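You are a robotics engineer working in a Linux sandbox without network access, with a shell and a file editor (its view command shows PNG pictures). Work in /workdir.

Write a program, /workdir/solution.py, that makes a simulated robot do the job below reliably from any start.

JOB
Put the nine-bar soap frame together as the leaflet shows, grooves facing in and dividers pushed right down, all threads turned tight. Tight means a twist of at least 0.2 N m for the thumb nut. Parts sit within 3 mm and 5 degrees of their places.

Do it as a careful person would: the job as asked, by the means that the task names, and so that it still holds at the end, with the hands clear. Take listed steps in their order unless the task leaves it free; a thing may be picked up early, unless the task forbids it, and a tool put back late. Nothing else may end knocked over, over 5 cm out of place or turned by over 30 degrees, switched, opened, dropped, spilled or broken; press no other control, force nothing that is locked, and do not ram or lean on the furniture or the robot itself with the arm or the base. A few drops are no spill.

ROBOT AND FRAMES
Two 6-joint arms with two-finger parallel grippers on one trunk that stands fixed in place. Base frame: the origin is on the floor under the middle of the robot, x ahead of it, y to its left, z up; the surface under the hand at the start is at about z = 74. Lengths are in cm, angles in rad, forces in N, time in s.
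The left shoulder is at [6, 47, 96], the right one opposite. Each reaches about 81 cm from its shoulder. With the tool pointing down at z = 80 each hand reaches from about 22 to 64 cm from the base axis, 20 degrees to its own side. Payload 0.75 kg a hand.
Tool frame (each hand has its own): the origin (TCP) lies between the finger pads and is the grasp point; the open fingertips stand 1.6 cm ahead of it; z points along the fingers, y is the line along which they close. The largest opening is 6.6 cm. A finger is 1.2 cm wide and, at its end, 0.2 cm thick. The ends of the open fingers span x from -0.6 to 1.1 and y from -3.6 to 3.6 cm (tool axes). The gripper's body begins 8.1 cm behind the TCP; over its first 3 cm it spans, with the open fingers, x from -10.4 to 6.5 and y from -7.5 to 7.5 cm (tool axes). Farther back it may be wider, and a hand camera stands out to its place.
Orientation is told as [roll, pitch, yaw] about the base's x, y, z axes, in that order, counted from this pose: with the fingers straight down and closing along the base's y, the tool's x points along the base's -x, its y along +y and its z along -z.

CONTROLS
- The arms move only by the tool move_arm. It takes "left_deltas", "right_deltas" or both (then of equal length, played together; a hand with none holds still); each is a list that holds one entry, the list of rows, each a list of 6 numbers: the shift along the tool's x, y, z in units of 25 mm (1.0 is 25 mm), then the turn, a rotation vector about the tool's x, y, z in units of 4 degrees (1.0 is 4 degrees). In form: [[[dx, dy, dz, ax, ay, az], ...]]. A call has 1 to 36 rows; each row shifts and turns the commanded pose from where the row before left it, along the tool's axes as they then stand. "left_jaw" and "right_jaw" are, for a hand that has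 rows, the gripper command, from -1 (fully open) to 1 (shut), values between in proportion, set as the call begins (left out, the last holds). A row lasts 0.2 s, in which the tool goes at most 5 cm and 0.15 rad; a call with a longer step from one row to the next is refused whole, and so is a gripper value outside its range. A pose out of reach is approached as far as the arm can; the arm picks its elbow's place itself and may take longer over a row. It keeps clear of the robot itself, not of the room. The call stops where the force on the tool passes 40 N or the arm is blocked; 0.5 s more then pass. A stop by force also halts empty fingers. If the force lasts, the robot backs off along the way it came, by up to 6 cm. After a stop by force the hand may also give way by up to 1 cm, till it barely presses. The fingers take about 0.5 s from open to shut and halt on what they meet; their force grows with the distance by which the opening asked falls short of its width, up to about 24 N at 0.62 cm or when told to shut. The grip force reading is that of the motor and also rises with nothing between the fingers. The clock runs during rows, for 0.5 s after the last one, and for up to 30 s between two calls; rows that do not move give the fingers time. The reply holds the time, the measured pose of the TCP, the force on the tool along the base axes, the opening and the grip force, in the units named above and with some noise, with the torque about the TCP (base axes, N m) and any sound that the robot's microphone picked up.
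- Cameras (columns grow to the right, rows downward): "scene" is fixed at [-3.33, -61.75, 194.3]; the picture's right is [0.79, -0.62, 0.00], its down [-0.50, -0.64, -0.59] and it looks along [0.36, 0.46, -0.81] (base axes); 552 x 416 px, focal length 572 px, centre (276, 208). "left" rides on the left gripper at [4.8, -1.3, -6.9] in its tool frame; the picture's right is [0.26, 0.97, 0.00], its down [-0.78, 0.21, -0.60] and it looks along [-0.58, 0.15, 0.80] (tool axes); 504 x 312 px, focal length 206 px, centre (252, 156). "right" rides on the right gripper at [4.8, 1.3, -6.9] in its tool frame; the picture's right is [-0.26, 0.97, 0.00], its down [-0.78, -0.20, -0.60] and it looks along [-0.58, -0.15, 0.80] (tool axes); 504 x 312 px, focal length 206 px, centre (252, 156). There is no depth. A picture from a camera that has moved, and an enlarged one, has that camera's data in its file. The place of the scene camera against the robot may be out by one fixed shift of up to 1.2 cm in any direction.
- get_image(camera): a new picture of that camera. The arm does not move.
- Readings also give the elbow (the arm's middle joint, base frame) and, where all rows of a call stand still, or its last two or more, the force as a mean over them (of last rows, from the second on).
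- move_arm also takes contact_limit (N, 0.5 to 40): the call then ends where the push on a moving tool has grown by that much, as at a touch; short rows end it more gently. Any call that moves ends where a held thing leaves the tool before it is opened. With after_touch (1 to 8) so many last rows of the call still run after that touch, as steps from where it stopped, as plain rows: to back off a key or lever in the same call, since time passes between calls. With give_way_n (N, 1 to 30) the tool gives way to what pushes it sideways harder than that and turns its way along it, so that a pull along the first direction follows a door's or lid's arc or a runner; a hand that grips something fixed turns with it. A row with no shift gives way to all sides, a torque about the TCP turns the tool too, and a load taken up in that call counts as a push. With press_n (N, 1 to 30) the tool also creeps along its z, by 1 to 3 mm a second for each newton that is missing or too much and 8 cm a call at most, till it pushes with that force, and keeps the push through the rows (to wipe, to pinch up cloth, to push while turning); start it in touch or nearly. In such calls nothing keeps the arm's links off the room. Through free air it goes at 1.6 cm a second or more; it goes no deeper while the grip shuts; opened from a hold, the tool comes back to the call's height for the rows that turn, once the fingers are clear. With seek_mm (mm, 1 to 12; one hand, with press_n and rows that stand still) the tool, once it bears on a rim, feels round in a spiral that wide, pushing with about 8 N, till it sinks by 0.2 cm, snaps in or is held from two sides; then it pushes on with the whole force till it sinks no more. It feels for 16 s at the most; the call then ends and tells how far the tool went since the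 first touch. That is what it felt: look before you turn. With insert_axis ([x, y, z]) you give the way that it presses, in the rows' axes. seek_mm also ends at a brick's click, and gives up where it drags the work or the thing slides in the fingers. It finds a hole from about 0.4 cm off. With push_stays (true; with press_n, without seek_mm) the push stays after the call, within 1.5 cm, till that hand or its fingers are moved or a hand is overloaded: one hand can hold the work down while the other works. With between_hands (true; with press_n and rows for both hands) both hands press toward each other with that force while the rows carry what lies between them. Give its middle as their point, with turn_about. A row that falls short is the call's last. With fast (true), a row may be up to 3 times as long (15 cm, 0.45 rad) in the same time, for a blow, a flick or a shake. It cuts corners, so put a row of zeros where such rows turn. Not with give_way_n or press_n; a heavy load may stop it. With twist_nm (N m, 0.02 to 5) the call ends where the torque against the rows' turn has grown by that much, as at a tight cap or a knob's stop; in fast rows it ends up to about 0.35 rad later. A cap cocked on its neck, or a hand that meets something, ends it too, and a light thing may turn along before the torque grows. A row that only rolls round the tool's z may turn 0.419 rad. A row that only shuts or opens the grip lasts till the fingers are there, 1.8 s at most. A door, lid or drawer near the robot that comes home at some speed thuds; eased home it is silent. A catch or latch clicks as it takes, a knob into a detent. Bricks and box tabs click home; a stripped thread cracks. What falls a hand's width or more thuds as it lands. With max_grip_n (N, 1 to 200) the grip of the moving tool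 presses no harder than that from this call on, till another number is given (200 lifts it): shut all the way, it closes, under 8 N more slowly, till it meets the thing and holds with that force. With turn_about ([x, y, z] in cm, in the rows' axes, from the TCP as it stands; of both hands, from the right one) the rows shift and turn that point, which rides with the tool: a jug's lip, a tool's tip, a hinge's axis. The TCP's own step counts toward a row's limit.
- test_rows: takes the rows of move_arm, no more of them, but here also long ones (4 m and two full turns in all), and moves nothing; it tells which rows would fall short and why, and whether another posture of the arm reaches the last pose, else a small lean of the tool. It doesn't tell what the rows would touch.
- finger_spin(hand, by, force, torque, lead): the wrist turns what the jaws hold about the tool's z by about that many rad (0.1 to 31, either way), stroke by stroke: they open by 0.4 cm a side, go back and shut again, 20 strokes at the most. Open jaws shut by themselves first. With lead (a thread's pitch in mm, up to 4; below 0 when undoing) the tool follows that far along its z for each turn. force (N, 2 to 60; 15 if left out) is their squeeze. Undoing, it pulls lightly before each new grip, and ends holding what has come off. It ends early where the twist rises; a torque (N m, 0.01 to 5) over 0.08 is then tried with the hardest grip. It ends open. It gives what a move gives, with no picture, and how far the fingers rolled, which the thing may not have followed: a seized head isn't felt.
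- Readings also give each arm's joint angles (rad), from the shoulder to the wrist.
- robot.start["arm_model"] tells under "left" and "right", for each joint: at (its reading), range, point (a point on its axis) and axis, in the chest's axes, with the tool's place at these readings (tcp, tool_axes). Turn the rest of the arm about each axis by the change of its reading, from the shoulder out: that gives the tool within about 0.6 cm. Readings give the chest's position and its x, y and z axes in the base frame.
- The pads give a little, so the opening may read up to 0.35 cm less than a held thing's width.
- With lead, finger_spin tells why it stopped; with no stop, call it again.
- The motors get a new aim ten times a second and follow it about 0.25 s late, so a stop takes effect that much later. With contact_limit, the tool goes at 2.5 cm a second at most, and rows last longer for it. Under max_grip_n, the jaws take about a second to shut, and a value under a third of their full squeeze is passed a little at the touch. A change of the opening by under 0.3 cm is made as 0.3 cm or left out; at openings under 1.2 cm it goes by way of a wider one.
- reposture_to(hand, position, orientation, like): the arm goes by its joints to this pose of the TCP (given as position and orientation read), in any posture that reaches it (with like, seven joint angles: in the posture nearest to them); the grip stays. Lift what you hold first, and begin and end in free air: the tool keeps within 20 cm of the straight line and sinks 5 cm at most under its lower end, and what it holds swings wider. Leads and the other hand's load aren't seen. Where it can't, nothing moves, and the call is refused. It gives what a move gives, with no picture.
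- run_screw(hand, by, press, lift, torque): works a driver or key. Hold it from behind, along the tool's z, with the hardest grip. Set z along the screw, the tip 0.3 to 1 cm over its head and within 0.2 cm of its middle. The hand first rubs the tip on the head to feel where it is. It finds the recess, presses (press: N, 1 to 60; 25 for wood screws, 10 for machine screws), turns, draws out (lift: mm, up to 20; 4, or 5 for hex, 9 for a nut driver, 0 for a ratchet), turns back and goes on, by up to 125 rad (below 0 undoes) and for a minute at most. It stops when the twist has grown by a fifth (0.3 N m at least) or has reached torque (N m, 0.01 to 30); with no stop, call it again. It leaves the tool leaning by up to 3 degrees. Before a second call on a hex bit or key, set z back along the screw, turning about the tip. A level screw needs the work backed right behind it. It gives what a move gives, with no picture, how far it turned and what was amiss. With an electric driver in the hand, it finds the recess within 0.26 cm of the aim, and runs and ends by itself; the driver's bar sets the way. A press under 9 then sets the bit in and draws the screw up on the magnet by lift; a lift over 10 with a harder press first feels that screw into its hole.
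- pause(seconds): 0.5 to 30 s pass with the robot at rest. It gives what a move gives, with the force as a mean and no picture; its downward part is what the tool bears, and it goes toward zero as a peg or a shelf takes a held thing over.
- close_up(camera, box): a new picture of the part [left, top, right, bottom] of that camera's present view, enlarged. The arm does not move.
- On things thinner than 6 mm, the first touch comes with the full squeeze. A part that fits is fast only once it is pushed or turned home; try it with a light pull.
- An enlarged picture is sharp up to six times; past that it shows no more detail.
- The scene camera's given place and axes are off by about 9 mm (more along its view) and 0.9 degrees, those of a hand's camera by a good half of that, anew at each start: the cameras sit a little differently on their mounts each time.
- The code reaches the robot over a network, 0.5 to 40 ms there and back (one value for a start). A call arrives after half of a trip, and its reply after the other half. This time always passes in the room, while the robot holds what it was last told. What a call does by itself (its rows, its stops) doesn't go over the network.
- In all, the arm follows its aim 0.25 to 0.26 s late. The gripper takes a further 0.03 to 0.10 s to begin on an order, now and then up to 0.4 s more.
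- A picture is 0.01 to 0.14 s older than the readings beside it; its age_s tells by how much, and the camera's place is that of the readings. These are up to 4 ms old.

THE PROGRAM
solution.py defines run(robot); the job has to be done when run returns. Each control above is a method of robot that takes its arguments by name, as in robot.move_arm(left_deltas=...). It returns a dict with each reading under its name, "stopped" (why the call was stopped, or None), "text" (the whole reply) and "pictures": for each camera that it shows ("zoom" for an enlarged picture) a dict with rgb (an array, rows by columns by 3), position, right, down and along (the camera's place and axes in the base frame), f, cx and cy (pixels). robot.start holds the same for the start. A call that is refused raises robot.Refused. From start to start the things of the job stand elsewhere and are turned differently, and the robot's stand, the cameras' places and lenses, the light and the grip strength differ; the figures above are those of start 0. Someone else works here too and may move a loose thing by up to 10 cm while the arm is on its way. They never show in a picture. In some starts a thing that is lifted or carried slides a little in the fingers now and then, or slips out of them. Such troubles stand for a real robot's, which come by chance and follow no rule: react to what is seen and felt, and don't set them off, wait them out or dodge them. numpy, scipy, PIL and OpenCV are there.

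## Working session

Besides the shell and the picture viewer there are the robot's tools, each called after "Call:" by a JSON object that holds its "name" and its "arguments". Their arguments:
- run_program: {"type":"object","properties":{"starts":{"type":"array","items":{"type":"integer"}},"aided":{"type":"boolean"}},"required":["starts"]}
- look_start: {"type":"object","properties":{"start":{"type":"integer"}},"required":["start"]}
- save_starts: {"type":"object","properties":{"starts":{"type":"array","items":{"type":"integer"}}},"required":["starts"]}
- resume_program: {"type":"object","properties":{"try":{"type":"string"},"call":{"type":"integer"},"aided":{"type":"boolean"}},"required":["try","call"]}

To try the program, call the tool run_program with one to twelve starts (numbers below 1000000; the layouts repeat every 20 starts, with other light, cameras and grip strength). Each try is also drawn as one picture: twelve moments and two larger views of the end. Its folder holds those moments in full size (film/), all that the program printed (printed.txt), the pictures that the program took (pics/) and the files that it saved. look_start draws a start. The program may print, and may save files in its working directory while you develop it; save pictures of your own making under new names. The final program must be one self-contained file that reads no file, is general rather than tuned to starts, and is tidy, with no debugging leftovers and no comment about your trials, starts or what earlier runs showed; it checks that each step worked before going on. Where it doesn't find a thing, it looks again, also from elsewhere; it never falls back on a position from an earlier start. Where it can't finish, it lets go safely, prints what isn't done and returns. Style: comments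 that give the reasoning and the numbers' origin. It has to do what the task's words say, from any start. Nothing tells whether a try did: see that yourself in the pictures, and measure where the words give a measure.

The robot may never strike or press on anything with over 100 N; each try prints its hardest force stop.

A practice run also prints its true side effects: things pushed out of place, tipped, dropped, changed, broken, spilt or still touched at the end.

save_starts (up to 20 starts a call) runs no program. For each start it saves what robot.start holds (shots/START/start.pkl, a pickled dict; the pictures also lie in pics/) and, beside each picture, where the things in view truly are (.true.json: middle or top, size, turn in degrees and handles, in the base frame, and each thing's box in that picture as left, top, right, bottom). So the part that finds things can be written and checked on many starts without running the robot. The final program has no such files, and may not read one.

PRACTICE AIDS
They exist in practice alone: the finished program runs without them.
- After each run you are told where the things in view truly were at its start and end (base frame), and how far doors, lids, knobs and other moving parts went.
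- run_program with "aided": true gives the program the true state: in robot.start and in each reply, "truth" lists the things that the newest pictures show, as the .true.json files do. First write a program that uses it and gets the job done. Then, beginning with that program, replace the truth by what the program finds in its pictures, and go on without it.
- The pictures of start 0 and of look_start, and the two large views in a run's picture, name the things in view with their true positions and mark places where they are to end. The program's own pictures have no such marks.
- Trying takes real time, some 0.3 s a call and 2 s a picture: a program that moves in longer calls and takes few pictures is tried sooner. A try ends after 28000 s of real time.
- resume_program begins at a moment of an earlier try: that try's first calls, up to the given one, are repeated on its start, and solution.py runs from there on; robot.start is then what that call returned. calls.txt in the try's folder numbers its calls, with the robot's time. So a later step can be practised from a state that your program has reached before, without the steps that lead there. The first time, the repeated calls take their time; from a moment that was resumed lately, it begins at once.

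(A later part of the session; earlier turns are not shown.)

```bash
cd /workdir && cat src/a_geom.py src/b_model.py
```

```text
import collections
import contextlib
import copy
import itertools

import cv2
import numpy as np
from scipy.spatial.transform import Rotation

# ---------------------------------------------------------------------------------------------
# Poses: 4 x 4 matrices, lengths in cm, angles in rad
# ---------------------------------------------------------------------------------------------

DEG = np.pi / 180
X, Y, Z = np.eye(3)


def turn(vector):
    return cv2.Rodrigues(np.array(vector, float))[0]


def turn_of(matrix):
    return Rotation.from_matrix(matrix).as_rotvec()


def pose(position=(0, 0, 0), rotation=np.eye(3)):
    T = np.eye(4)
    T[:3, :3], T[:3, 3] = rotation, position
    return T


def flat(x, y, z, yaw=0.0):
    return pose((x, y, z), turn(Z * yaw))


def inverse(T):
    return pose(-T[:3, :3].T @ T[:3, 3], T[:3, :3].T)


def apply(T, points):
    return np.asarray(points, float) @ T[:3, :3].T + T[:3, 3]


def step_pose(step):
    return pose(step[:3], turn(step[3:]))


def step_between(A, B):
    """Shift and turn that lead from pose A to pose B, in A's axes."""
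    T = inverse(A) @ B
    return np.r_[T[:3, 3], turn_of(T[:3, :3])]


def shifted(T, shift):
    return pose(T[:3, 3] + shift, T[:3, :3])


def yaw_of(T):
    return np.arctan2(T[1, 0], T[0, 0])


def wrap(angle, period=2 * np.pi):
    return (angle + period / 2) % period - period / 2


def unit(vector):
    return vector / np.linalg.norm(vector)


norm = np.linalg.norm


# ---------------------------------------------------------------------------------------------
# Models of the things. Each is a few convex solids; its origin is the middle of its foot,
# x runs along it and z up.
# ---------------------------------------------------------------------------------------------

TABLE_Z = 74.0
TABLE, WHITE, BROWN, YELLOW, RACK, BLUE, PINK, GROOVE, BLACK, STEEL, HOLE, FINGER, HIDDEN = range(13)


class Solid:
    """The convex body between two matching rings of corners."""

    def __init__(self, first, second, tint):
        first, second = np.array(first, float), np.array(second, float)
        n = len(first)
        self.tint = tint
        self.corners = np.vstack([first, second])
        ring = [(i, (i + 1) % n) for i in range(n)]
        self.edges = np.array(ring + [(a + n, b + n) for a, b in ring] + [(i, i + n) for i in range(n)])
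        caps = [np.cross(r[1] - r[0], r[2] - r[0]) for r in (first, second)]
        normals = np.vstack([np.cross(np.roll(first, -1, 0) - first, second - first)] + caps)
        points = np.vstack([first, first[0], second[0]])
        outward = np.sign(np.sum(normals * (points - self.corners.mean(0)), axis=1))
        self.normals = normals * (outward / norm(normals, axis=1))[:, None]
        self.offsets = np.sum(self.normals * points, axis=1)


def prism(outline, axis, low, high, tint):
    """A convex outline, given in the two other axes, drawn out along one axis."""
    return Solid(*(np.insert(np.array(outline, float), axis, level, axis=1) for level in (low, high)), tint)


def oblong(xs, ys, z):
    return [(xs[0], ys[0], z), (xs[1], ys[0], z), (xs[1], ys[1], z), (xs[0], ys[1], z)]


def box(xs, ys, zs, tint):
    return Solid(oblong(xs, ys, zs[0]), oblong(xs, ys, zs[1]), tint)


def disc(x, y, radius, zs, tint, sides=20):
    angles = np.arange(sides) * 2 * np.pi / sides
    return prism(np.c_[x + radius * np.cos(angles), y + radius * np.sin(angles)], 2, zs[0], zs[1], tint)


def span(half):
    return -half, half


G = dict(plate=1.6, floor=2.0, floor_x=9.85, floor_y=7.45, plate_x=13.5, plate_y=10.5,
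         post_in=11.09, post_out=12.5, post_y0=6.31, post_y1=9.35, top=6.2, lead=0.15, lead_h=0.4,
         wing_x=8.7, wing_in=8.67, wing_out=9.35, wing_top=6.2, wlead=0.15, wlead_h=0.4,
         stud_x=11.8, stud_y=8.05, stud_r=0.3, stud_top=8.8, stud_c=0.05,
         side_l=11.0, side_g=3.35, end_l=7.45, end_g=2.55, wall_t=0.55, wall_h=4.6, groove=0.21, groove_y=0.15,
         flare=0.16, flare_h=0.3, end_c=0.12, end_ch=0.25, side_c=0.12, side_ch=0.25,
         long_l=10.25, long_g=3.35, cross_l=7.85, cross_g=2.55, div_t=0.15, div_h=4.2, slot=0.21, slot_h=2.05,
         sflare=0.17, sflare_h=0.28, div_c=0.19, div_ch=0.3,
         bar_l=13.0, bar_w=1.0, bar_h=1.2, hole_x=11.8, hole_r=0.4, nut_r=1.35, nut_h=1.6, nut_hole=0.33,
         board=0.8, rail_x=7.0, rail_y0=-3.55, rail_y1=10.5, brail_x=7.0, brail_w=0.58, brail_y0=-11.8, brail_y1=-4.45,
         rail_w=0.58, rail_top=2.2, srail_x=5.2, lrack_x=13.5, srack_x=10, rack_y=12.5,
         f_z=1.52, f_x0=-0.11, f_x1=0.88, f_t=0.158, f_r0=-1.09, f_r1=1.41, f_rt=1.42, f_y=-0.013, f_ry=0.258)


def base_solids():
    g = G
    solids = [box(span(g['plate_x']), span(g['plate_y']), (0, g['plate']), WHITE),
              box(span(g['floor_x']), span(g['floor_y']), (g['plate'], g['floor']), WHITE)]
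    for sx, sy in itertools.product((1, -1), repeat=2):
        post = [(g['post_in'], g['plate']), (g['post_out'], g['plate']), (g['post_out'], g['top']),
                (g['post_in'] + g['lead'], g['top']), (g['post_in'], g['top'] - g['lead_h'])]
        wing = [(g['wing_in'], g['plate']), (g['wing_out'], g['plate']), (g['wing_out'], g['wing_top']),
                (g['wing_in'] + g['wlead'], g['wing_top']), (g['wing_in'], g['wing_top'] - g['wlead_h'])]
        solids += [prism(np.array(post) * (sx, 1), 1, sy * g['post_y0'], sy * g['post_y1'], BROWN),
                   prism(np.array(wing) * (sy, 1), 0, sx * g['wing_x'], sx * g['post_in'], BROWN),
                   disc(sx * g['stud_x'], sy * g['stud_y'], g['stud_r'], (g['top'], g['stud_top'] - g['stud_c']), STEEL)]
    return solids


def wall_solids(half, groove_at, c, ch):
    """A side or an end: a back plate and three panels with the grooves between them, facing +y."""
    g = G
    h, w, f, fh = g['wall_h'], g['groove'], g['flare'], g['flare_h']
    back = [(-half + c, 0), (half - c, 0), (half, ch), (half, h), (-half, h), (-half, ch)]
    a, b = groove_at - w, groove_at + w
    middle = [(-a, 0), (a, 0), (a, h - fh), (a - f, h), (-a + f, h), (-a, h - fh)]
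    outer = np.array([(b, 0), (half - c, 0), (half, ch), (half, h), (b + f, h), (b, h - fh)])
    return [prism(back, 1, -g['wall_t'], g['groove_y'], YELLOW)] + [
        prism(panel, 1, g['groove_y'], g['wall_t'], YELLOW) for panel in (middle, outer, outer * (-1, 1))] + [
        box((k * a, k * b), (g['groove_y'], g['wall_t'] - 0.002), (0.002, h - fh), GROOVE) for k in (1, -1)]


def divider_solids(half, slot_at, slots_up, tint):
    g = G
    h, m, f, fh, c, ch = g['div_h'], g['slot_h'], g['sflare'], g['sflare_h'], g['div_c'], g['div_ch']
    a, b = slot_at - g['slot'], slot_at + g['slot']
    if slots_up:
        strip = [(-half + c, 0), (half - c, 0), (half, ch), (half, m), (-half, m), (-half, ch)]
        middle = [(-a, m), (a, m), (a, h - fh), (a - f, h), (-a + f, h), (-a, h - fh)]
        outer = np.array([(b, m), (half, m), (half, h), (b + f, h), (b, h - fh)])
    else:
        strip = [(-half, m), (half, m), (half, h), (-half, h)]
        middle = [(-a, m), (a, m), (a, fh), (a - f, 0), (-a + f, 0), (-a, fh)]
        outer = np.array([(b, m), (half, m), (half, ch), (half - c, 0), (b + f, 0), (b, fh)])
    return [prism(part, 1, -g['div_t'], g['div_t'], tint) for part in (strip, middle, outer, outer * (-1, 1))]


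def bar_solids():
    g = G
    return [box(span(g['bar_l']), span(g['bar_w']), (0, g['bar_h']), BROWN)] + [
        disc(x, 0, g['hole_r'], (-0.002, g['bar_h'] + 0.002), HOLE, 12) for x in span(g['hole_x'])]


def nut_solids():
    g = G
    return [disc(0, 0, g['nut_r'], (0.57, g['nut_h']), BLACK, 12), disc(0, 0, 0.6, (0, 0.57), YELLOW, 12),
            disc(0, 0, g['nut_hole'], (-0.002, g['nut_h'] + 0.002), HOLE, 12)]


def rack_solids(half, rail_at, for_bars):
    g = G
    solids = [box(span(half), span(g['rack_y']), (0, g['board']), RACK)]
    for x in span(rail_at):
        solids.append(box((x - g['rail_w'], x + g['rail_w']), (g['rail_y0'], g['rail_y1']), (g['board'], g['rail_top']), HIDDEN))
    for x in span(g['brail_x']) if for_bars else ():
        solids.append(box((x - g['brail_w'], x + g['brail_w']), (g['brail_y0'], g['brail_y1']), (g['board'], 1.6), HIDDEN))
    return solids


def finger_solids(side):
    g = G
    def level(z):
        k = (g['f_z'] - z) / 2.75
        mix = lambda a, b: g[a] + k * (g[b] - g[a])
        return oblong((mix('f_x0', 'f_r0'), mix('f_x1', 'f_r1')), (side * mix('f_y', 'f_ry'), side * mix('f_t', 'f_rt')), z)
    rings = [level(-1.23)] + [oblong(xs, side * np.array(ys), z) for xs, ys, z in (
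        ((-2.05, 2.0), (0.45, 2.25), -3.45), ((-2.65, 2.85), (0.55, 2.45), -4.75), ((-2.65, 3.05), (0.55, 2.45), -7.7))]
    return [Solid(level(g['f_z']), level(-1.23), FINGER)] + [Solid(a, b, HIDDEN) for a, b in zip(rings, rings[1:])]


def gripper_solids():
    """The gripper's body as the task gives it, and the wrist behind it."""
    return [box((-10.4, 6.5), span(7.5), (-11.1, -8.1), HIDDEN), box((-10.4, 6.5), span(4.5), (-15.0, -11.1), HIDDEN),
            box(span(3.5), span(4.0), (-23.0, -15.0), HIDDEN)]


def make_solids():
    g = G
    return {'base': base_solids(),
            'side': wall_solids(g['side_l'], g['side_g'], g['side_c'], g['side_ch']),
            'end': wall_solids(g['end_l'], g['end_g'], g['end_c'], g['end_ch']),
            'long divider': divider_solids(g['long_l'], g['long_g'], True, BLUE),
            'cross divider': divider_solids(g['cross_l'], g['cross_g'], False, PINK),
            'bar': bar_solids(), 'nut': nut_solids(),
            'long rack': rack_solids(g['lrack_x'], g['rail_x'], True),
            'short rack': rack_solids(g['srack_x'], g['srail_x'], False),
            'finger+': finger_solids(1), 'finger-': finger_solids(-1), 'hand': gripper_solids(),
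            'leaflet': [box((0, 30), span(25), (0, 30), HIDDEN)],
            'link': [box(span(4.0), span(5.0), (-4.0, 34.0), HIDDEN)]}


class Shape:
    """A model's solids, with their planes and points along their edges gathered for distance tests."""

    def __init__(self, solids):
        self.solids = solids
        self.normals = np.vstack([solid.normals for solid in solids])
        self.offsets = np.concatenate([solid.offsets for solid in solids])
        self.firsts = np.cumsum([0] + [len(solid.offsets) for solid in solids[:-1]])
        points = np.vstack([np.linspace(a, b, int(norm(b - a) / 0.7) + 2)
                            for solid in solids for a, b in solid.corners[solid.edges]])
        self.points = points[np.unique(np.round(points / 0.2), axis=0, return_index=True)[1]]
        self.low, self.high = points.min(0), points.max(0)
        self.middle, self.size = (self.low + self.high) / 2, self.high - self.low
        self.corners = np.array(list(itertools.product(*zip(self.low, self.high))))

    def distance(self, points, enough):
        near = points[np.all((points > self.low - enough) & (points < self.high + enough), axis=1)]
        if not len(near):
            return enough
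        return min(np.maximum.reduceat(near @ self.normals.T - self.offsets, self.firsts, axis=1).min(), enough)


SHAPES = {kind: Shape(solids) for kind, solids in make_solids().items()}


class Body:
    """A thing, a hand or a camera, with its pose in the frame of whatever carries it."""

    def __init__(self, kind, local=np.eye(4), parent=None):
        self.kind, self.local, self.parent = kind, local, parent
        self.shape = SHAPES.get(kind)

    @property
    def T(self):
        return self.local if self.parent is None else self.parent.T @ self.local

    @property
    def at(self):
        return self.T[:3, 3]

    @property
    def middle(self):
        return apply(self.T, self.shape.middle)

    @property
    def corners(self):
        return apply(self.T, self.shape.corners)

    def put(self, T):
        self.local = T if self.parent is None else inverse(self.parent.T) @ T

    def hand_to(self, parent):
        T = self.T
        self.parent = parent
        self.put(T)

    def chain(self):
        return [self] + (self.parent.chain() if self.parent else [])

    def state(self):
        return self.local

    def restate(self, state, step):
        self.local = state @ step_pose(step)

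    def twists(self):
        """Shift and turn, in its own axes, for a unit of each of the six numbers that place it."""
        return np.eye(6)


def gap(movers, obstacles, table=False, enough=5.0):
    """The least distance between two sets of bodies, below 0 where they overlap, and enough at the most."""
    least = enough
    placed = [(body.shape, body.T, body.middle) for body in obstacles]
    for mover in movers:
        own, T, middle = mover.shape, mover.T, mover.middle
        if table:
            least = min(least, apply(T, own.points)[:, 2].min() - TABLE_Z)
        for shape, U, other_middle in placed:
            if norm(middle - other_middle) < (norm(own.size) + norm(shape.size)) / 2 + least:
                between = inverse(U) @ T
                least = min(least, shape.distance(apply(between, own.points), max(least, 0)),
                            own.distance(apply(inverse(between), shape.points), max(least, 0)))
    return least
```

```bash
cd /workdir && cat src/c_vision.py
```

```text
# ---------------------------------------------------------------------------------------------
# Seeing: the models' edges are drawn into each picture and pulled onto the picture's edges
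# ---------------------------------------------------------------------------------------------

# Look of each material on a level face: log brightness, log red/green, log blue/green.
LOOKS = np.array([
    (5.20, 0.08, -0.18),    # table
    (5.45, 0.00, 0.00),     # white
    (4.65, 0.27, -0.28),    # brown
    (5.00, 0.15, -0.47),    # yellow
    (4.90, 0.16, -0.29),    # rack
    (5.00, -0.27, 0.19),    # blue
    (5.05, 0.55, 0.14),     # pink
    (4.30, 0.19, -0.55),    # groove
    (4.30, -0.02, 0.03),    # black
    (4.90, 0.00, 0.00),     # steel
    (3.40, 0.20, -0.20),    # hole
    (3.70, 0.02, -0.02),    # finger
    (3.70, 0.00, 0.00)])    # hidden
UPRIGHT_SHADE = np.array([-0.55, 0.06, -0.12])      # an upright face is darker, and tinged by the table
LOOK_SPREAD = np.array([0.35, 0.06, 0.08])
GAMMA = 2.0


def look_of(rgb):
    """Brightness and hue as logarithms, so that exposure and cast drop out of any difference."""
    logs = np.log(rgb + 8.0)
    return np.stack([np.log(rgb.mean(-1) + 8.0), logs[..., 0] - logs[..., 1], logs[..., 2] - logs[..., 1]], -1)


def sample(image, points):
    points = points.astype(np.float32)
    return cv2.remap(image, points[..., 0], points[..., 1], cv2.INTER_LINEAR, borderMode=cv2.BORDER_REPLICATE)


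class View:
    """One picture, plain or enlarged, and the camera (x right, y down, z along) that took it."""

    def __init__(self, picture, camera):
        self.camera = camera
        self.rgb = np.asarray(picture['rgb'], np.float32)
        self.f = picture['f']
        self.centre = np.array([picture['cx'], picture['cy']]) - 0.5
        self.size = np.array(self.rgb.shape[1::-1])
        self.blurred = {}

    def looks(self, blur):
        sigma = round(1.2 * blur) / 2
        if sigma not in self.blurred:
            self.blurred[sigma] = look_of(cv2.GaussianBlur(self.rgb, (0, 0), sigma))
        return self.blurred[sigma]

    def halved(self):
        half = copy.copy(self)
        half.size, half.f, half.centre = self.size // 2, self.f / 2, (self.centre - 0.5) / 2
        even = self.rgb[:2 * half.size[1], :2 * half.size[0]]
        half.rgb = cv2.resize(even, tuple(half.size), interpolation=cv2.INTER_AREA)
        return half

    def pixels(self, in_camera):
        return self.f * in_camera[..., :2] / np.maximum(in_camera[..., 2:], 1e-3) + self.centre

    def project(self, points):
        return self.pixels(apply(inverse(self.camera.T), points))

    def rays(self, pixels):
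        flat_part = (np.asarray(pixels, float) - self.centre) / self.f
        return np.concatenate([flat_part, np.ones_like(flat_part[..., :1])], -1)

    def on_level(self, pixels, z):
        T = self.camera.T
        rays = self.rays(pixels) @ T[:3, :3].T
        return T[:3, 3] + rays * ((z - T[2, 3]) / np.minimum(rays[..., 2:], -1e-3))

    def inside(self, pixels, margin=0):
        return np.all((pixels >= margin) & (pixels <= self.size - 1 - margin), axis=-1)

    def cast(self, pixels, bodies):
        """Depth, material and face normal (camera axes) of what the models show at these pixels."""
        to_camera = inverse(self.camera.T)
        rays = self.rays(pixels)
        up = to_camera[:3, 2]
        depth = (TABLE_Z - self.camera.at[2]) / np.minimum(rays @ up, -1e-3)
        tint, normal = np.full(len(rays), TABLE), np.tile(up, (len(rays), 1))
        low, high = pixels.min(0), pixels.max(0)
        for body in bodies:
            T = to_camera @ body.T
            for solid in body.shape.solids:
                corners = apply(T, solid.corners)
                if corners[:, 2].max() < 0.5:
                    continue
                near = np.arange(len(rays))
                if corners[:, 2].min() > 0.5:
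                    drawn = self.pixels(corners)
                    a, b = drawn.min(0), drawn.max(0)
                    if (a > high).any() or (b < low).any():
                        continue
                    near = np.flatnonzero((pixels[:, 0] >= a[0]) & (pixels[:, 0] <= b[0])
                                          & (pixels[:, 1] >= a[1]) & (pixels[:, 1] <= b[1]))
                normals = solid.normals @ T[:3, :3].T
                slope = rays[near] @ normals.T
                t = (solid.offsets + normals @ T[:3, 3]) / np.where(np.abs(slope) < 1e-9, 1e-9, slope)
                entries = np.where(slope < 0, t, -1e9)
                entry, leave = entries.max(1, initial=-1e9), np.where(slope >= 0, t, 1e9).min(1, initial=1e9)
                hit = (entry < leave) & (entry > 0.5) & (entry < depth[near])
                if hit.any():
                    depth[near[hit]], tint[near[hit]] = entry[hit], solid.tint
                    normal[near[hit]] = normals[entries[hit].argmax(1)]
        return depth, tint, normal


class Marks:
    """Points on the visible edges of some bodies in one view, with the contrast expected there."""

    def __init__(self, view, bodies, scene, spacing=6.0):
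        self.view, self.bodies = view, list(bodies)
        to_camera = inverse(view.camera.T)
        found = [self.spread(k, to_camera @ body.T, spacing) for k, body in enumerate(self.bodies)]
        self.owner, self.local, self.points, along, self.edge = (np.concatenate(column) for column in zip(*found))
        self.count = len(self.owner)
        if not self.count:
            return
        pixels = view.pixels(self.points)
        tangent = view.pixels(self.points + 0.01 * along) - pixels
        tangent /= norm(tangent, axis=1, keepdims=True) + 1e-12
        self.normal = tangent[:, ::-1] * (1, -1)
        # Rays just beside a point tell whether it is seen; rays farther out, what lies either side.
        beside = pixels + np.array([-0.05, 0.05, -1.8, 1.8])[:, None, None] * self.normal
        depth, tint, face = (a.reshape(4, self.count, *a.shape[1:]) for a in view.cast(beside.reshape(-1, 2), scene))
        gap = depth[:2] - self.points[:, 2]
        seen = (gap.min(0) > -0.08) & (np.abs(gap).min(0) < 0.08)
        bent = np.sum(face[0] * face[1], axis=1) < 0.8
        real = (tint[0] != tint[1]) | bent | (np.abs(gap).max(0) > 0.25)
        clean = (tint[0] == tint[2]) & (tint[1] == tint[3]) & (tint != HIDDEN).all(0)
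        clean &= (np.sum(face[:2] * face[2:], axis=2) > 0.8).all(0) | (tint[0] != tint[1])
        looks = LOOKS[tint[2:]]
        looks += UPRIGHT_SHADE * ((1 - np.clip(face[2:] @ to_camera[:3, 2], 0, 1)) * (tint[2:] < STEEL))[..., None]
        self.contrast = looks[1] - looks[0]
        self.tints = tint[2:].T
        # The hue of something nearly black tells little.
        dark = np.clip(np.exp(4.9 - looks[..., :1].min(0)), 1.0, 3.5)
        self.spreads = LOOK_SPREAD * dark ** (0.2, 1.0, 1.0)
        keep = seen & real & clean & (norm(self.contrast / self.spreads, axis=1) > 0.9)
        for name in ('owner', 'local', 'points', 'normal', 'contrast', 'spreads', 'tints', 'edge'):
            setattr(self, name, getattr(self, name)[keep])
        self.count = int(keep.sum())

    def spread(self, index, T, spacing):
        view, solids = self.view, self.bodies[index].shape.solids
        ends = np.concatenate([solid.corners[solid.edges] for solid in solids])
        in_camera = apply(T, ends)
        depth = np.maximum(in_camera[..., 2].mean(1), 3.0)
        length = norm(ends[:, 1] - ends[:, 0], axis=1) * view.f / depth
        counts = np.where(length > 1.0, np.clip(np.round(length / spacing), 1, 300), 0).astype(int)
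        edge = np.repeat(np.arange(len(ends)), counts)
        part = ((np.arange(len(edge)) - np.repeat(np.cumsum(counts) - counts, counts) + 0.5) / counts[edge])[:, None]
        local = ends[edge, 0] * (1 - part) + ends[edge, 1] * part
        points = apply(T, local)
        ok = (points[:, 2] > 1.5) & view.inside(view.pixels(points), 4)
        along = (in_camera[:, 1] - in_camera[:, 0])[edge[ok]]
        return np.full(ok.sum(), index), local[ok], points[ok], along, edge[ok] + 1000 * index

    def world(self):
        points = np.empty_like(self.local)
        for k, body in enumerate(self.bodies):
            points[self.owner == k] = apply(body.T, self.local[self.owner == k])
        return points

    def likeness(self, contrast):
        """0 to 1: how well a measured contrast agrees with the expected one, in kind and in size."""
        expected, measured = (self.contrast / self.spreads)[:, None], contrast / self.spreads[:, None]
        share = np.sum(measured * expected, -1) / np.sum(expected ** 2, -1)
        # Shade may deepen a step in brightness, and blur may wash out half of a step in hue.
        light = np.maximum(np.abs(measured[..., 0] - 1.3 * expected[..., 0]) - 0.6 * np.abs(expected[..., 0]), 0)
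        hue, own = measured[..., 1:], expected[..., 1:]
        depth = np.clip(np.sum(hue * own, -1) / (np.sum(own ** 2, -1) + 1e-6), 0.5, 1.4)
        miss = light ** 2 + np.sum((hue - depth[..., None] * own) ** 2, -1) / (1 + 0.03 * np.sum(own ** 2, -1))
        return np.clip(share / 0.4, 0, 1) / (1 + (miss / 3.0) ** 2)

    def search(self, reach):
        """Look across each mark, reach pixels either way, for the few edges that could be its own."""
        self.origin = self.view.project(self.world())
        limit = np.broadcast_to(reach, self.count)[:, None] + 0.5
        steps = np.arange(-int(limit.max()) - 3, int(limit.max()) + 4)
        line = self.origin[:, None] + steps[None, :, None] * self.normal[:, None]
        tangent = (self.normal[:, ::-1] * (-1, 1))[:, None]
        colours = sum(sample(self.view.rgb, line + k * tangent) for k in (-1.3, 0, 1.3)) / 3
        # The lens blurs the light itself, so an edge lies midway only with the gamma taken out.
        light = 255 * (colours / 255) ** GAMMA
        slope = norm(light[:, 2:] - light[:, :-2], axis=2)
        before, here, after = slope[:, :-2], slope[:, 1:-1], slope[:, 2:]
        looks = look_of(colours)
        merit = self.likeness(looks[:, 4:] - looks[:, :-4])
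        merit *= (here >= before) & (here > after) & self.view.inside(line[:, 2:-2], 2) & (np.abs(steps[2:-2]) <= limit)
        # A shadow's border is soft: it spreads its change over more pixels than a real edge.
        sharp = here / (norm(light[:, 4:] - light[:, :-4], axis=2) + 2.0)
        merit *= np.clip((sharp - 0.3) / 0.3, 0, 1)
        place = steps[2:-2] + 0.5 * (before - after) / np.minimum(before - 2 * here + after, -1e-6)
        best = np.argsort(-merit, axis=1)[:, :4]
        self.places, self.merits = np.take_along_axis(place, best, 1), np.take_along_axis(merit, best, 1)

    def misses(self, width):
        """Distance from each mark to its most likely edge, and the trust in that pairing."""
        now = np.sum((self.view.project(self.world()) - self.origin) * self.normal, axis=1)
        miss = self.places - now[:, None]
        trust = self.merits / (1 + (miss / np.reshape(width, (-1, 1))) ** 2) ** 2
        best = trust.argmax(1)[:, None]
        miss, top = np.take_along_axis(miss, best, 1)[:, 0], np.take_along_axis(trust, best, 1)[:, 0]
        return miss, top * top / (trust.sum(1) + 1e-9)

    def errors(self):
        """Error in pixels shared by the marks of one edge: 0.4 in the picture, 0.2 mm in the model."""
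        return np.hypot(0.4, 0.02 * self.view.f / self.points[:, 2])

    def hits(self):
        miss, trust = self.misses(3 * self.errors())
        return (np.abs(miss) < 2.5 * self.errors()) & (trust > 0.12)

    def slopes(self, free):
        """How far each mark moves across its edge for each of the numbers that place the free bodies."""
        C, points = self.view.camera.T, self.world()
        p = apply(inverse(C), points)
        across = np.c_[self.normal, -np.sum(self.normal * p[:, :2], axis=1) / p[:, 2]] * self.view.f / p[:, 2:]
        across = across @ C[:3, :3].T
        chains, camera_chain = [body.chain() for body in self.bodies], self.view.camera.chain()
        J = np.zeros((self.count, 6 * len(free)))
        for k, body in enumerate(free):
            sign = np.array([body in chain for chain in chains], float)[self.owner] - (body in camera_chain)
            if sign.any():
                T = body.T
                moment = np.cross(points - T[:3, 3], across)
                J[:, 6 * k:6 * k + 6] = sign[:, None] * np.c_[across @ T[:3, :3], moment @ T[:3, :3]] @ body.twists()
        return J


def pair_up(marks, A, beam=80, most=110):
    """Decides which edge belongs to which mark, by a beam search; A holds the marks' moves per sigma.

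    Each guess takes the marks in turn, pairs them with an edge or with none, and narrows its estimate.
    """
    chosen = np.flatnonzero(marks.merits[:, 0] > 0.1)
    if len(chosen) < 4:
        return np.zeros(A.shape[1])
    shuffle = np.random.default_rng(0)
    crowd = np.bincount(marks.owner)[marks.owner[chosen]] * np.bincount(marks.edge)[marks.edge[chosen]]
    chosen = chosen[np.argsort(shuffle.exponential(size=len(chosen)) * np.sqrt(crowd))[:most]]
    _, sizes, axes = np.linalg.svd(A[chosen], full_matrices=False)
    n = int(np.clip(np.sum(sizes > 1.0), 1, 18))
    means, spreads, scores = np.zeros((1, n)), np.eye(n)[None], np.zeros(1)
    key = shuffle.integers(1, 10 ** 9, n)
    errors = marks.errors()
    for i, a in zip(chosen, A[chosen] @ axes[:n].T):
        gain = spreads @ a
        variance = gain @ a + (1.5 * errors[i]) ** 2 + 0.02 ** 2 * (a @ a)
        miss = marks.places[i] - (means @ a)[:, None]
        # Odds against a chance edge (one in 30 pixels); one mark in three may show no edge at all.
        odds = 8.0 * marks.merits[i] * np.exp(-0.5 * miss ** 2 / variance[:, None]) / np.sqrt(variance)[:, None]
        options = (scores[:, None] + np.log(np.c_[odds + 1e-9, np.full(len(means), 0.33)])).ravel()
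        order = np.argsort(-options)[:3 * beam]
        parent, pick = np.divmod(order[options[order] > options.max() - 14], odds.shape[1] + 1)
        paired = (pick < odds.shape[1]) / variance[parent]
        moved = means[parent] + gain[parent] * (paired * miss[parent, np.minimum(pick, odds.shape[1] - 1)])[:, None]
        cells = np.round(moved * sizes[:n] / np.sqrt(len(chosen)) / 1.5).astype(np.int64) @ key
        keep = np.sort(np.unique(cells, return_index=True)[1])[:beam]
        parent, g = parent[keep], gain[parent[keep]]
        spreads = spreads[parent] - g[:, :, None] * g[:, None] * paired[keep, None, None]
        means, scores = moved[keep], options[order[keep]]
    return means[0] @ axes[:n]


def doubt(shift, angle):
    """Standard deviations of a pose along and about its own axes, from cm and degrees."""
    return np.maximum(np.r_[np.broadcast_to(shift, 3), np.broadcast_to(angle, 3) * DEG], 1e-4)


class Belief:
    """A Kalman filter over the poses of all things, arms and cameras; each picture is one update."""

    def __init__(self):
        self.bodies, self.P = [], np.zeros((0, 0))

    def part(self, body):
        k = 6 * self.bodies.index(body)
        return slice(k, k + 6)

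    def doubt(self, body):
        return np.sqrt(np.diag(self.P)[self.part(body)])

    def loosen(self, body, doubts, kept=1.0, frame=None):
        """Adds doubt, told in the body's axes or in another frame's; of the old doubt the share kept stays."""
        if body not in self.bodies:
            self.bodies.append(body)
            self.P = np.pad(self.P, (0, 6))
        root = np.diag(doubts)
        if frame is not None:
            T = inverse(body.T) @ frame
            R = T[:3, :3]
            root = np.block([[R, np.cross(T[:3, 3], R.T).T], [0 * R, R]]) @ root
        part = self.part(body)
        self.P[part] *= kept
        self.P[:, part] *= kept
        self.P[part, part] += root @ root.T

    def reset(self, body, doubts, frame=None):
        self.loosen(body, doubts, 0.0, frame)

    def forget(self, body):
        part = self.part(body)
        self.P = np.delete(np.delete(self.P, part, 0), part, 1)
        self.bodies.remove(body)

    def saved(self):
        return [body.state() for body in self.bodies], self.P.copy()

    def restore(self, saved):
        self.step_from(saved[0], np.zeros(len(self.P)))
        self.P = saved[1].copy()

    def step_from(self, states, step):
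        for body, state, own in zip(self.bodies, states, step.reshape(-1, 6)):
            body.restate(state, own)

    def update(self, view, bodies, scene):
        """Fits the bodies to one picture. Gives, for each, the share of its marks that fit and their number."""
        states, P = self.saved()
        root = np.linalg.cholesky(P + 1e-12 * np.eye(len(P)))
        step = np.zeros(len(P))
        marks = Marks(view, bodies, scene)
        if marks.count < 6:
            return {}
        reach = 3 * norm(marks.slopes(self.bodies) @ root, axis=1)
        coarse, scale = view, 1
        while np.percentile(reach, 80) > 36 * scale and scale < 4:
            coarse, scale = coarse.halved(), 2 * scale
        if reach.max() > 3:
            marks = Marks(coarse, bodies, scene, 4.0) if scale > 1 else marks
            if marks.count:
                A = marks.slopes(self.bodies) @ root
                marks.search(np.clip(3.3 * norm(A, axis=1) + 2, 3, 45))
                step = root @ pair_up(marks, A)
                self.step_from(states, step)
        for widths in ((2.0 * scale + 2, 1.5 * scale + 1), (2.5, 2.0, 2.0))[0 if reach.max() > 3 else 1:]:
            marks = Marks(view, bodies, scene)
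            if marks.count < 6:
                self.restore((states, P))
                return {}
            errors = marks.errors()
            marks.search(np.maximum(1.5 * widths[0], 3 * errors))
            for width in widths:
                miss, trust = marks.misses(np.maximum(width * errors, 0.5 * width))
                A = marks.slopes(self.bodies) @ root
                # An edge tells two things, where its two ends are, however many marks it bears.
                weight = trust / (0.5 ** 2 + errors ** 2 * np.maximum(np.bincount(marks.edge, trust)[marks.edge] / 2, 1))
                H = np.eye(len(P)) + A.T @ (A * weight[:, None])
                step = root @ np.linalg.solve(H, A.T @ (weight * (miss + A @ np.linalg.solve(root, step))))
                self.step_from(states, step)
        self.P = root @ np.linalg.solve(H, root.T)
        hits = marks.hits()
        return {body: (hits[marks.owner == k].mean(), np.sum(marks.owner == k))
                for k, body in enumerate(marks.bodies) if np.any(marks.owner == k)}


def step_merits(view, bodies, scene, mover, steps, blur):
    """Tries many steps of a mover that carries the bodies. Gives each step's summed merit, and the number of marks."""
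    marks = Marks(view, bodies, scene, spacing=max(5.0, 2.0 * blur))
    if not marks.count:
        return np.zeros(len(steps)), 0
    looks = view.looks(blur)
    local, to_camera = apply(inverse(mover.T), marks.world()), inverse(view.camera.T) @ mover.T
    rotations = Rotation.from_rotvec(steps[:, 3:]).as_matrix()
    across, merits = 1.3 * blur * marks.normal[:, None], []
    for k in range(0, len(steps), 1000):
        moved = local @ rotations[k:k + 1000].transpose(0, 2, 1) + steps[k:k + 1000, None, :3]
        pixels = view.pixels(apply(to_camera, moved)).transpose(1, 0, 2)
        merit = marks.likeness(sample(looks, pixels + across) - sample(looks, pixels - across))
        merits.append(np.sum(np.where(view.inside(pixels), merit, 0.4), axis=0))
    return np.concatenate(merits), marks.count


def grid(*ranges):
    """All steps of a six-axis grid; each range is (limit, pitch), or 0 for an axis that is held."""
    axes = [np.arange(-round(r[0] / r[1]), round(r[0] / r[1]) + 1) * r[1] if r else [0.0] for r in ranges]
    return np.stack(np.meshgrid(*axes, indexing='ij'), -1).reshape(-1, 6)
```

```bash
cd /workdir && cat src/d_arm.py src/e_cell.py
```

```text
# ---------------------------------------------------------------------------------------------
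# The arms: where a hand truly is, and how to bring it to a pose against the joints' friction
# ---------------------------------------------------------------------------------------------

JOINTS = [0, 1, 3, 4, 5, 6]                 # the third reading is a dummy
JOINT_AXES = np.array([Z, Y, Y, Z, Y, Z])   # with the arm stretched straight up
WIDEST = 6.6
DOWN = np.diag([-1.0, 1.0, -1.0])           # the tool's axes where the orientation reads zero
# How far each joint trails its aim while it moves, as read against commanded poses.
SLACK = np.array([2.5, 19.0, 6.0, 2.5, 3.5, 3.5]) * 1e-3
STILL = 0.25 * SLACK      # a joint that is to move less than this gets only a part of its lead
# With the elbow straighter than this, the friction holds the hand a centimetre off in height.
LEAST_ELBOW = 0.62
# The readings are off by degrees, mostly in the wrist; beyond fixed offsets little is left.
JOINT_DOUBT = np.array([1.2, 1.2, 1.5, 2.5, 2.5, 2.5]) * DEG
HAND_DOUBT = doubt(0.05, 0.15)


def camera_pose(picture):
    axes = np.array([picture['right'], picture['down'], picture['along']]).T
    return pose(picture['position'], Rotation.from_matrix(axes).as_matrix())


class Linkage(Body):
    """The six joints from shoulder to TCP. What is unknown about them is an offset of each reading."""

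    def __init__(self, model, parent):
        super().__init__('linkage', parent=parent)
        shoulder, elbow, wrist = (np.array(model['point'][k]) for k in (1, 3, 5))
        self.upper, self.fore, self.tip = norm(elbow - shoulder), norm(wrist - elbow), norm(model['tcp'] - wrist)
        self.bend = model['at'][3] - np.arccos((elbow - shoulder) @ (wrist - elbow) / self.upper / self.fore)
        elbow = self.upper * np.array([np.sin(self.bend), 0, np.cos(self.bend)])
        self.links = np.array([0 * Z, 0 * Z, elbow, self.fore * Z, 0 * Z, 0 * Z])
        # One arm is the other's mirror image: its rolling joints count the other way.
        self.signs = np.where(JOINT_AXES[:, 2] > 0, np.sign(model['axis'][0][2]), 1.0)
        self.limits = np.sort(np.array(model['range'])[JOINTS] * self.signs[:, None], axis=1)
        self.read, self.offsets = np.zeros(6), np.zeros(6)

    def frames(self, q):
        frames = [np.eye(4)]
        for link, axis, angle in zip(self.links, JOINT_AXES, q):
            frames.append(frames[-1] @ pose(link, turn(axis * angle)))
        return frames[1:] + [frames[-1] @ pose(self.tip * Z)]

    def forward(self, q):
        return self.frames(q)[-1]

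    def backward(self, T):
        """Joint angles for a pose, elbow up and wrist bent down; beyond reach, the elbow comes out straight."""
        wrist = T[:3, 3] - self.tip * T[:3, 2]
        elbow = np.arccos(np.clip((wrist @ wrist - self.upper ** 2 - self.fore ** 2) / (2 * self.upper * self.fore), -1, 1))
        swing = np.arctan2(wrist[1], wrist[0])
        lean = (np.arctan2(norm(wrist[:2]), wrist[2])
                - np.arctan2(self.fore * np.sin(elbow), self.upper + self.fore * np.cos(elbow)))
        R = turn(-Y * (lean + elbow)) @ turn(-Z * swing) @ T[:3, :3]
        return np.array([swing, lean - self.bend, elbow + self.bend, np.arctan2(R[1, 2], R[0, 2]),
                         np.arccos(np.clip(R[2, 2], -1, 1)), np.arctan2(R[2, 1], -R[2, 0])])

    def state(self):
        return self.offsets

    def restate(self, state, step):
        self.offsets = state + step
        self.local = self.forward(self.read + self.offsets)

    def twists(self):
        *frames, T = self.frames(self.read + self.offsets)
        axes = np.array([F[:3, :3] @ axis for F, axis in zip(frames, JOINT_AXES)])
        shifts = np.cross(axes, T[:3, 3] - np.array([F[:3, 3] for F in frames]))
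        return np.c_[shifts @ T[:3, :3], axes @ T[:3, :3]].T


class Arm:
    def __init__(self, name, start, belief):
        self.name, self.belief = name, belief
        model = start['arm_model'][name]
        chest = pose(start['chest position'], np.array(start['chest axes']).T)
        self.shoulder = chest @ pose(model['point'][1])
        self.mount = Body('mount', self.shoulder)
        self.side = np.sign(self.mount.at[1])
        self.linkage = Linkage(model, self.mount)
        self.tool = Body('tool', parent=self.linkage)
        self.hand = Body('hand', parent=self.tool)
        self.fingers = [Body(kind, parent=self.hand) for kind in ('finger+', 'finger-')]
        self.links = [Body('link', parent=self.mount) for _ in range(2)]
        self.bodies = [self.hand] + self.fingers + self.links
        for body, doubts in ((self.mount, doubt(0.2, 0.2)), (self.linkage, JOINT_DOUBT),
                             (self.tool, doubt(0.15, 0.6)), (self.hand, HAND_DOUBT)):
            belief.reset(body, doubts)
        self.take(start)
        self.aim = self.q
        self.camera_as_read = inverse(self.hand.T) @ camera_pose(start['pictures'][name])
        self.camera = Body('camera', self.camera_as_read, self.hand)
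        belief.reset(self.camera, doubt(0.35, 0.5))
        self.held, self.grip, self.hold = None, None, 0.0     # what it holds, how, and at what opening

    @property
    def q(self):
        return self.linkage.read

    def read_pose(self, reply):
        """The TCP as read, from the shoulder. Orientation and joint angles are each noisy, so both are used."""
        axes = Rotation.from_euler('xyz', reply[self.name + '_orientation']).as_matrix() @ DOWN
        T = inverse(self.shoulder) @ pose(reply[self.name + '_position'], axes)
        by_joints = self.linkage.forward(np.array(reply[self.name + '_joint angles'])[JOINTS] * self.linkage.signs)
        return T @ pose(rotation=turn(0.4 * step_between(T, by_joints)[3:]))

    def take(self, reply):
        self.width, self.torque = reply[self.name + '_grip_width'], np.array(reply[self.name + '_ft_torque'])
        self.move_to(self.read_pose(reply))

    def take_picture(self, picture):
        """A picture's camera pose is free of noise, which makes it the better reading."""
        self.move_to(inverse(self.shoulder) @ camera_pose(picture) @ inverse(self.camera_as_read))

    def move_to(self, T):
        """The part of the hand's error that no offset explains fades as the arm travels."""
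        q = self.linkage.backward(T)
        kept = np.exp(-norm(q - self.q) / 0.8)
        self.belief.loosen(self.hand, HAND_DOUBT * np.sqrt(1 - kept ** 2), kept)
        self.hand.local = step_pose(kept * step_between(np.eye(4), self.hand.local))
        self.stand(q, self.width)

    def stand(self, q, width):
        """Sets the models of hand, links and fingers to these readings."""
        self.linkage.read, self.width = q, width
        self.linkage.restate(self.linkage.offsets, 0.0)
        frames = self.linkage.frames(q + self.linkage.offsets)
        self.links[0].local, self.links[1].local = frames[1] @ pose(rotation=turn(Y * self.linkage.bend)), frames[2]
        for finger, side in zip(self.fingers, (1, -1)):
            finger.local = pose(side * width / 2 * Y)

    def pose_at(self, q):
        return self.mount.T @ self.linkage.forward(q + self.linkage.offsets) @ self.tool.local @ self.hand.local

    def joints_for(self, T):
        """The readings at which the hand truly has this pose."""
        flange = inverse(self.mount.T) @ T @ inverse(self.tool.local @ self.hand.local)
        return self.linkage.backward(flange) - self.linkage.offsets

    def margin(self, q):
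        """How far (rad) the nearest limit is; the wrist has to stay bent so that it doesn't flip."""
        low, high = self.linkage.limits.T
        return min(np.min(q - low) - 0.05, np.min(high - q) - 0.05, q[2] - LEAST_ELBOW, q[4] - 0.2, 2.0 - abs(q[3]))

    def within_reach(self, T):
        """The pose, drawn level toward the shoulder if the arm would be too straight there."""
        links = self.linkage
        longest = abs(links.upper + links.fore * np.exp(1j * (LEAST_ELBOW + 0.03 + links.offsets[2] - links.bend)))
        wrist = T[:3, 3] - links.tip * T[:3, 2] - self.mount.at
        beyond = norm(wrist[:2]) - np.sqrt(max(longest ** 2 - wrist[2] ** 2, 1.0))
        return shifted(T, -max(beyond, 0) * unit(wrist * (1, 1, 0)))

    def gap_at(self, q, obstacles, width=None, table=True, loaded=True):
        """The least distance from the arm, and from what it holds, to obstacles if it stood at q."""
        here = self.q, self.width
        self.stand(q, self.width if width is None else width)
        movers = self.bodies + ([self.held] if self.held and loaded else [])
        least = gap(movers, [body for body in obstacles if body not in movers], table)
        self.stand(*here)
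        return least

    def path_to(self, T, pace):
        start = self.hand.T
        shift, turning = T[:3, 3] - start[:3, 3], step_between(start, T)[3:]
        count = int(max(norm(shift) / pace, norm(turning) / 0.07)) + 1
        return [self.joints_for(pose(start[:3, 3] + share * shift, start[:3, :3] @ turn(share * turning)))
                for share in eased(count)]

    def aims_along(self, path):
        """Aims that lead each moving joint by its slack.

        The first only takes the slack up. The last gives it back, as a joint left under tension creeps on.
        """
        aims, at = [], self.q
        lead = np.zeros(6)
        for q in path:
            way = np.clip((q - at) / STILL, -1, 1)
            lead = lead + way * SLACK - np.abs(way) * lead
            aims += [q + lead] if aims else [at + lead, q + lead]
            at = q
        return aims + [aims[-1], at]

    def rows_to(self, aims, fast):
        """The rows of move_arm, each with the aim that it ends at; steps over a row's limits are split."""
        rows, last = [], self.aim
        for aim in aims:
            step = step_between(self.linkage.forward(last), self.linkage.forward(aim))
            n = int(max(norm(step[:3]) / 4.5, norm(step[3:]) / (0.4 if fast else 0.135))) + 1
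            between = np.linspace(last, aim, n + 1)
            for a, b in zip(between, between[1:]):
                step = step_between(self.linkage.forward(a), self.linkage.forward(b))
                rows.append(((step / np.repeat((2.5, 4 * DEG), 3)).tolist(), b))
            last = aim
        return rows


# ---------------------------------------------------------------------------------------------
# The robot at its table: moving and looking
# ---------------------------------------------------------------------------------------------

PARKED = np.array([-0.25, -0.25, 1.85, 0.0, 1.54, 0.0])    # hand down, 30 cm out and 25 cm over the table
FITTING = 0.55      # of the marks of a thing that is there, 0.75 to 0.95 lie on an edge; by chance, under 0.4


class Trouble(Exception):
    """A step didn't work out; the text says what was seen or felt."""


class Lost(Trouble):
    def __init__(self, part):
        super().__init__(f'a {part.kind} is not where it was')
        self.part = part


def sight(azimuth, dip):
    return np.array([np.cos(azimuth) * np.cos(dip), np.sin(azimuth) * np.cos(dip), -np.sin(dip)])


def eased(count):
    """Shares of a way that start and end slowly, so that nothing swings."""
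    return (1 - np.cos(np.linspace(0, np.pi, count + 1)[1:])) / 2


class Cell:
    def __init__(self, robot):
        self.robot, self.belief = robot, Belief()
        self.arms = [Arm(name, robot.start, self.belief) for name in ('left', 'right')]
        self.scene_camera = Body('camera', camera_pose(robot.start['pictures']['scene']))
        self.belief.reset(self.scene_camera, doubt((0.8, 0.8, 1.2), 0.8))
        self.cameras = {arm.camera: arm.name for arm in self.arms} | {self.scene_camera: 'scene'}
        self.lenses = {camera: View(robot.start['pictures'][name], camera) for camera, name in self.cameras.items()}
        self.things, self.keep_off = [], []

    def other(self, arm):
        return self.arms[arm is self.arms[0]]

    @property
    def scene(self):
        return self.things + self.arms[0].bodies + self.arms[1].bodies

    @property
    def obstacles(self):
        return self.scene + self.keep_off

    def call(self, control, **arguments):
        reply = getattr(self.robot, control)(**arguments)
        if 'left_joint angles' in reply:
            for arm in self.arms:
                arm.take(reply)
        return reply

    def play(self, aims, widths=(), rest=1, fast=False):
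        """Runs one or both arms through their aims. Gives the reason if the robot stopped on the way."""
        rows = {arm: arm.rows_to(own, fast) for arm, own in aims.items()}
        count = max(map(len, rows.values())) + rest
        for arm, own in rows.items():
            own += [([0.0] * 6, own[-1][1] if own else arm.aim)] * (count - len(own))
        for first in range(0, count, 36):
            arguments = {arm.name + '_deltas': [[row for row, _ in own[first:first + 36]]] for arm, own in rows.items()}
            for arm, width in dict(widths).items():
                arguments[arm.name + '_jaw'] = float(np.clip(1 - 2 * width / WIDEST, -1, 1))
            stopped = self.call('move_arm', **arguments, fast=fast)['stopped']
            for arm, own in rows.items():
                arm.aim = arm.q if stopped else own[first:first + 36][-1][1]
            if stopped:
                return stopped
        return None

    def follow(self, paths, widths=(), fast=False):
        """Leads arms along paths of joint angles through free air."""
        stopped = self.play({arm: arm.aims_along(path) for arm, path in paths.items()}, widths, 0, fast)
        if stopped:
            raise Trouble(f'the arm was stopped: {stopped}')
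        for arm in paths:
            # The robot's own aim can't be read. Where the arm comes to rest tells what it must be.
            arm.aim = arm.aim + 0.6 * (arm.q - arm.aim)

    def swing(self, goals, widths=()):
        """Moves by the joints, some 3 cm or 0.1 rad a row."""
        count = 1
        for arm, q in goals.items():
            step = step_between(arm.linkage.forward(arm.q), arm.linkage.forward(q))
            count = max(count, int(max(norm(step[:3]) / 2.7, np.abs(q - arm.q).max() / 0.085, norm(step[3:]) / 0.085)) + 1)
        self.follow({arm: arm.q + np.outer(eased(count), q - arm.q) for arm, q in goals.items()}, widths)

    def line(self, arm, T, pace=1.5, widths=()):
        """Moves the hand straight to a pose, by pace cm a row."""
        self.follow({arm: arm.path_to(T, pace)}, widths)

    def settle(self, arm, T, within=0.1):
        """Corrects till the hand is at a pose, to so many cm sideways; height and turn matter less."""
        for _ in range(6):
            miss = step_between(shifted(np.eye(4), arm.hand.at), pose(T[:3, 3], T[:3, :3] @ arm.hand.T[:3, :3].T))
            if norm(miss[:2]) < within and abs(miss[2]) < 2.2 * within and norm(miss[3:]) < 0.1 * within:
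                break
            self.follow({arm: [arm.joints_for(T)]})

    def jaws(self, arm, width):
        self.play({arm: []}, {arm: width}, rest=4)

    def route(self, arm, T, height):
        """Joint angles along a way up to a height, across and down to a pose; None if the arm can't follow it.

        The hand turns about the vertical, so that a held thing stays level, the way round that its wrist allows.
        """
        start = arm.hand.T
        change = Rotation.from_matrix(T[:3, :3] @ start[:3, :3].T).as_quat()
        short = wrap(2 * np.arctan2(change[2], change[3]))
        tilt = turn_of(turn(-Z * short) @ T[:3, :3] @ start[:3, :3].T)
        a, d = start[:3, 3], T[:3, 3]
        b, c = (np.r_[p[:2], max(p[2], height)] for p in (a, d))
        for yaw in (short, short - np.copysign(2 * np.pi, short)):
            legs = np.array([norm(b - a) / 2.0, max(norm(c - b) / 3.0, np.hypot(yaw, norm(tilt)) / 0.09), norm(d - c) / 2.0])
            knots = np.r_[0, np.cumsum(legs + 1e-6)]
            path = []
            for along in eased(int(knots[-1]) + 2) * knots[-1]:
                share = np.interp(along, knots, (0, 0, 1, 1))
                place = [np.interp(along, knots, column) for column in np.array([a, b, c, d]).T]
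                axes = turn(Z * yaw * share) @ turn(tilt * share) @ start[:3, :3]
                path.append(arm.joints_for(arm.within_reach(pose(place, axes))))
            smooth = np.abs(np.diff([arm.q] + path, axis=0)).max() < 0.6
            if smooth and min(map(arm.margin, path)) > min(arm.margin(arm.q), 0) - 0.03:
                return path
        return None

    def clear_way(self, arm, T, obstacles):
        """The lowest way to a pose that keeps the arm and its load clear; None if there is none."""
        here, there = arm.gap_at(arm.q, obstacles), arm.gap_at(arm.joints_for(T), obstacles)
        lowest = min(arm.hand.at[2], T[2, 3])
        for height in (lowest, *(h for h in TABLE_Z + np.array([12, 16, 20, 25, 31]) if h > lowest)):
            path = self.route(arm, T, height)
            if path and there > 0 and all(arm.gap_at(q, obstacles) > min(here, there, 1.5) - 0.1 for q in path[1:-1:2]):
                return path
        return None

    def travel(self, arm, T, widths=()):
        """Takes the hand to a pose. The other arm makes room if it has to."""
        other = self.other(arm)
        path = self.clear_way(arm, T, self.obstacles)
        if not other.held and (not path or min(arm.gap_at(q, other.bodies, table=False) for q in path[::-3]) < 3.0):
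            self.park(other)
            path = self.clear_way(arm, T, self.obstacles)
        if not path:
            self.park(arm)
            path = self.clear_way(arm, T, self.obstacles)
        if not path:
            raise Trouble(f'the {arm.name} arm has no clear way to {np.round(T[:3, 3])}')
        self.follow({arm: path}, widths)

    def park(self, arm):
        """Draws an arm back and up on its own side, with the wrist in the middle of its range."""
        T = arm.pose_at(PARKED * (arm.side, 1, 1, 1, 1, 1))
        if arm.held:
            T = shifted(arm.hand.T, T[:3, 3] - arm.hand.at)
        path = self.clear_way(arm, T, self.obstacles)
        if path:
            self.follow({arm: path})
        elif arm.hand.at[2] > TABLE_Z + 14 and not arm.held:
            self.swing({arm: arm.joints_for(T)})

    def picture(self, camera, points=None):
        """A picture, enlarged to the points if any are given; None where they are out of view."""
        name = self.cameras[camera]
        if points is None:
            picture = self.call('get_image', camera=name)['pictures'][name]
        else:
            lens = self.lenses[camera]
            in_camera = apply(inverse(camera.T), points)
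            pixels = lens.pixels(in_camera[in_camera[:, 2] > 2.0])
            if not lens.inside(pixels).any():
                return None
            pixels = pixels[lens.inside(pixels, -20)]
            low, high = np.maximum(pixels.min(0) - 5, 0), np.minimum(pixels.max(0) + 5, lens.size)
            half = lens.size * np.clip(np.max((high - low) / lens.size), 1 / 6, 1) / 2
            middle = np.clip((low + high) / 2, half, lens.size - half)
            picture = self.call('close_up', camera=name, box=np.r_[middle - half, middle + half].tolist())['pictures']['zoom']
        for arm in self.arms:
            if arm.camera is camera:
                arm.take_picture(picture)
        view = View(picture, camera)
        view.stance = self.stance()
        return view

    def stance(self):
        return [(arm, arm.q, arm.width) for arm in self.arms]

    @contextlib.contextmanager
    def posed(self, stance):
        """For a while, the arms' models stand as they did for an earlier picture, or as they are planned to."""
        now = self.stance()
        for arm, q, width in stance:
            arm.stand(q, width)
        try:
            yield
        finally:
            for arm, q, width in now:
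                arm.stand(q, width)

    def fit(self, view, subjects=()):
        """Fits everything to a picture. Gives, for each subject in view, whether it is where it was expected.

        A body that doesn't fit is left out of the update, so that it can't drag the rest along.
        """
        bodies = self.things + [finger for arm in self.arms if arm.camera is view.camera and arm.width > 6.4
                                for finger in arm.fingers]
        before = self.belief.saved()
        support = self.belief.update(view, bodies, self.scene)
        strays = [body for body, (share, count) in support.items() if share < FITTING]
        if any(body in subjects or support[body][1] > 30 for body in strays):
            self.belief.restore(before)
            self.belief.update(view, [body for body in bodies if body not in strays], self.scene)
        return {body: bool(support[body][0] >= FITTING) for body in subjects if support.get(body, (0, 0))[1] >= 12}

    def look(self, camera, subjects=(), points=None):
        view = self.picture(camera, points)
        return self.fit(view, subjects) if view else {}

    def vantage(self, arm, target, distance, sights, keep_off=()):
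        """The handiest pose that has the target between the open fingertips, seen along one of the sights."""
        eye = arm.camera.local[:3, 3]
        line = unit(np.array([0.6, 0, 1.6]) - eye)
        poses = []
        for rank, sight in enumerate(sights):
            nearest = Rotation.align_vectors([sight], [line])[0].as_matrix()
            for roll in np.arange(0, 360, 20) * DEG:
                axes = turn(sight * roll) @ nearest
                T = pose(target - distance * sight - axes @ eye, axes)
                q = arm.joints_for(T)
                if arm.margin(q) > 0.05:
                    poses.append((0.15 * rank + 2 * (1 + axes[2, 2]) + 0.1 * np.abs(q - arm.q).max(), q, T))
        for _, q, T in sorted(poses, key=lambda entry: entry[0])[:40]:
            if arm.gap_at(q, self.obstacles + list(keep_off), WIDEST) > 2.5:
                return T
        return None
```

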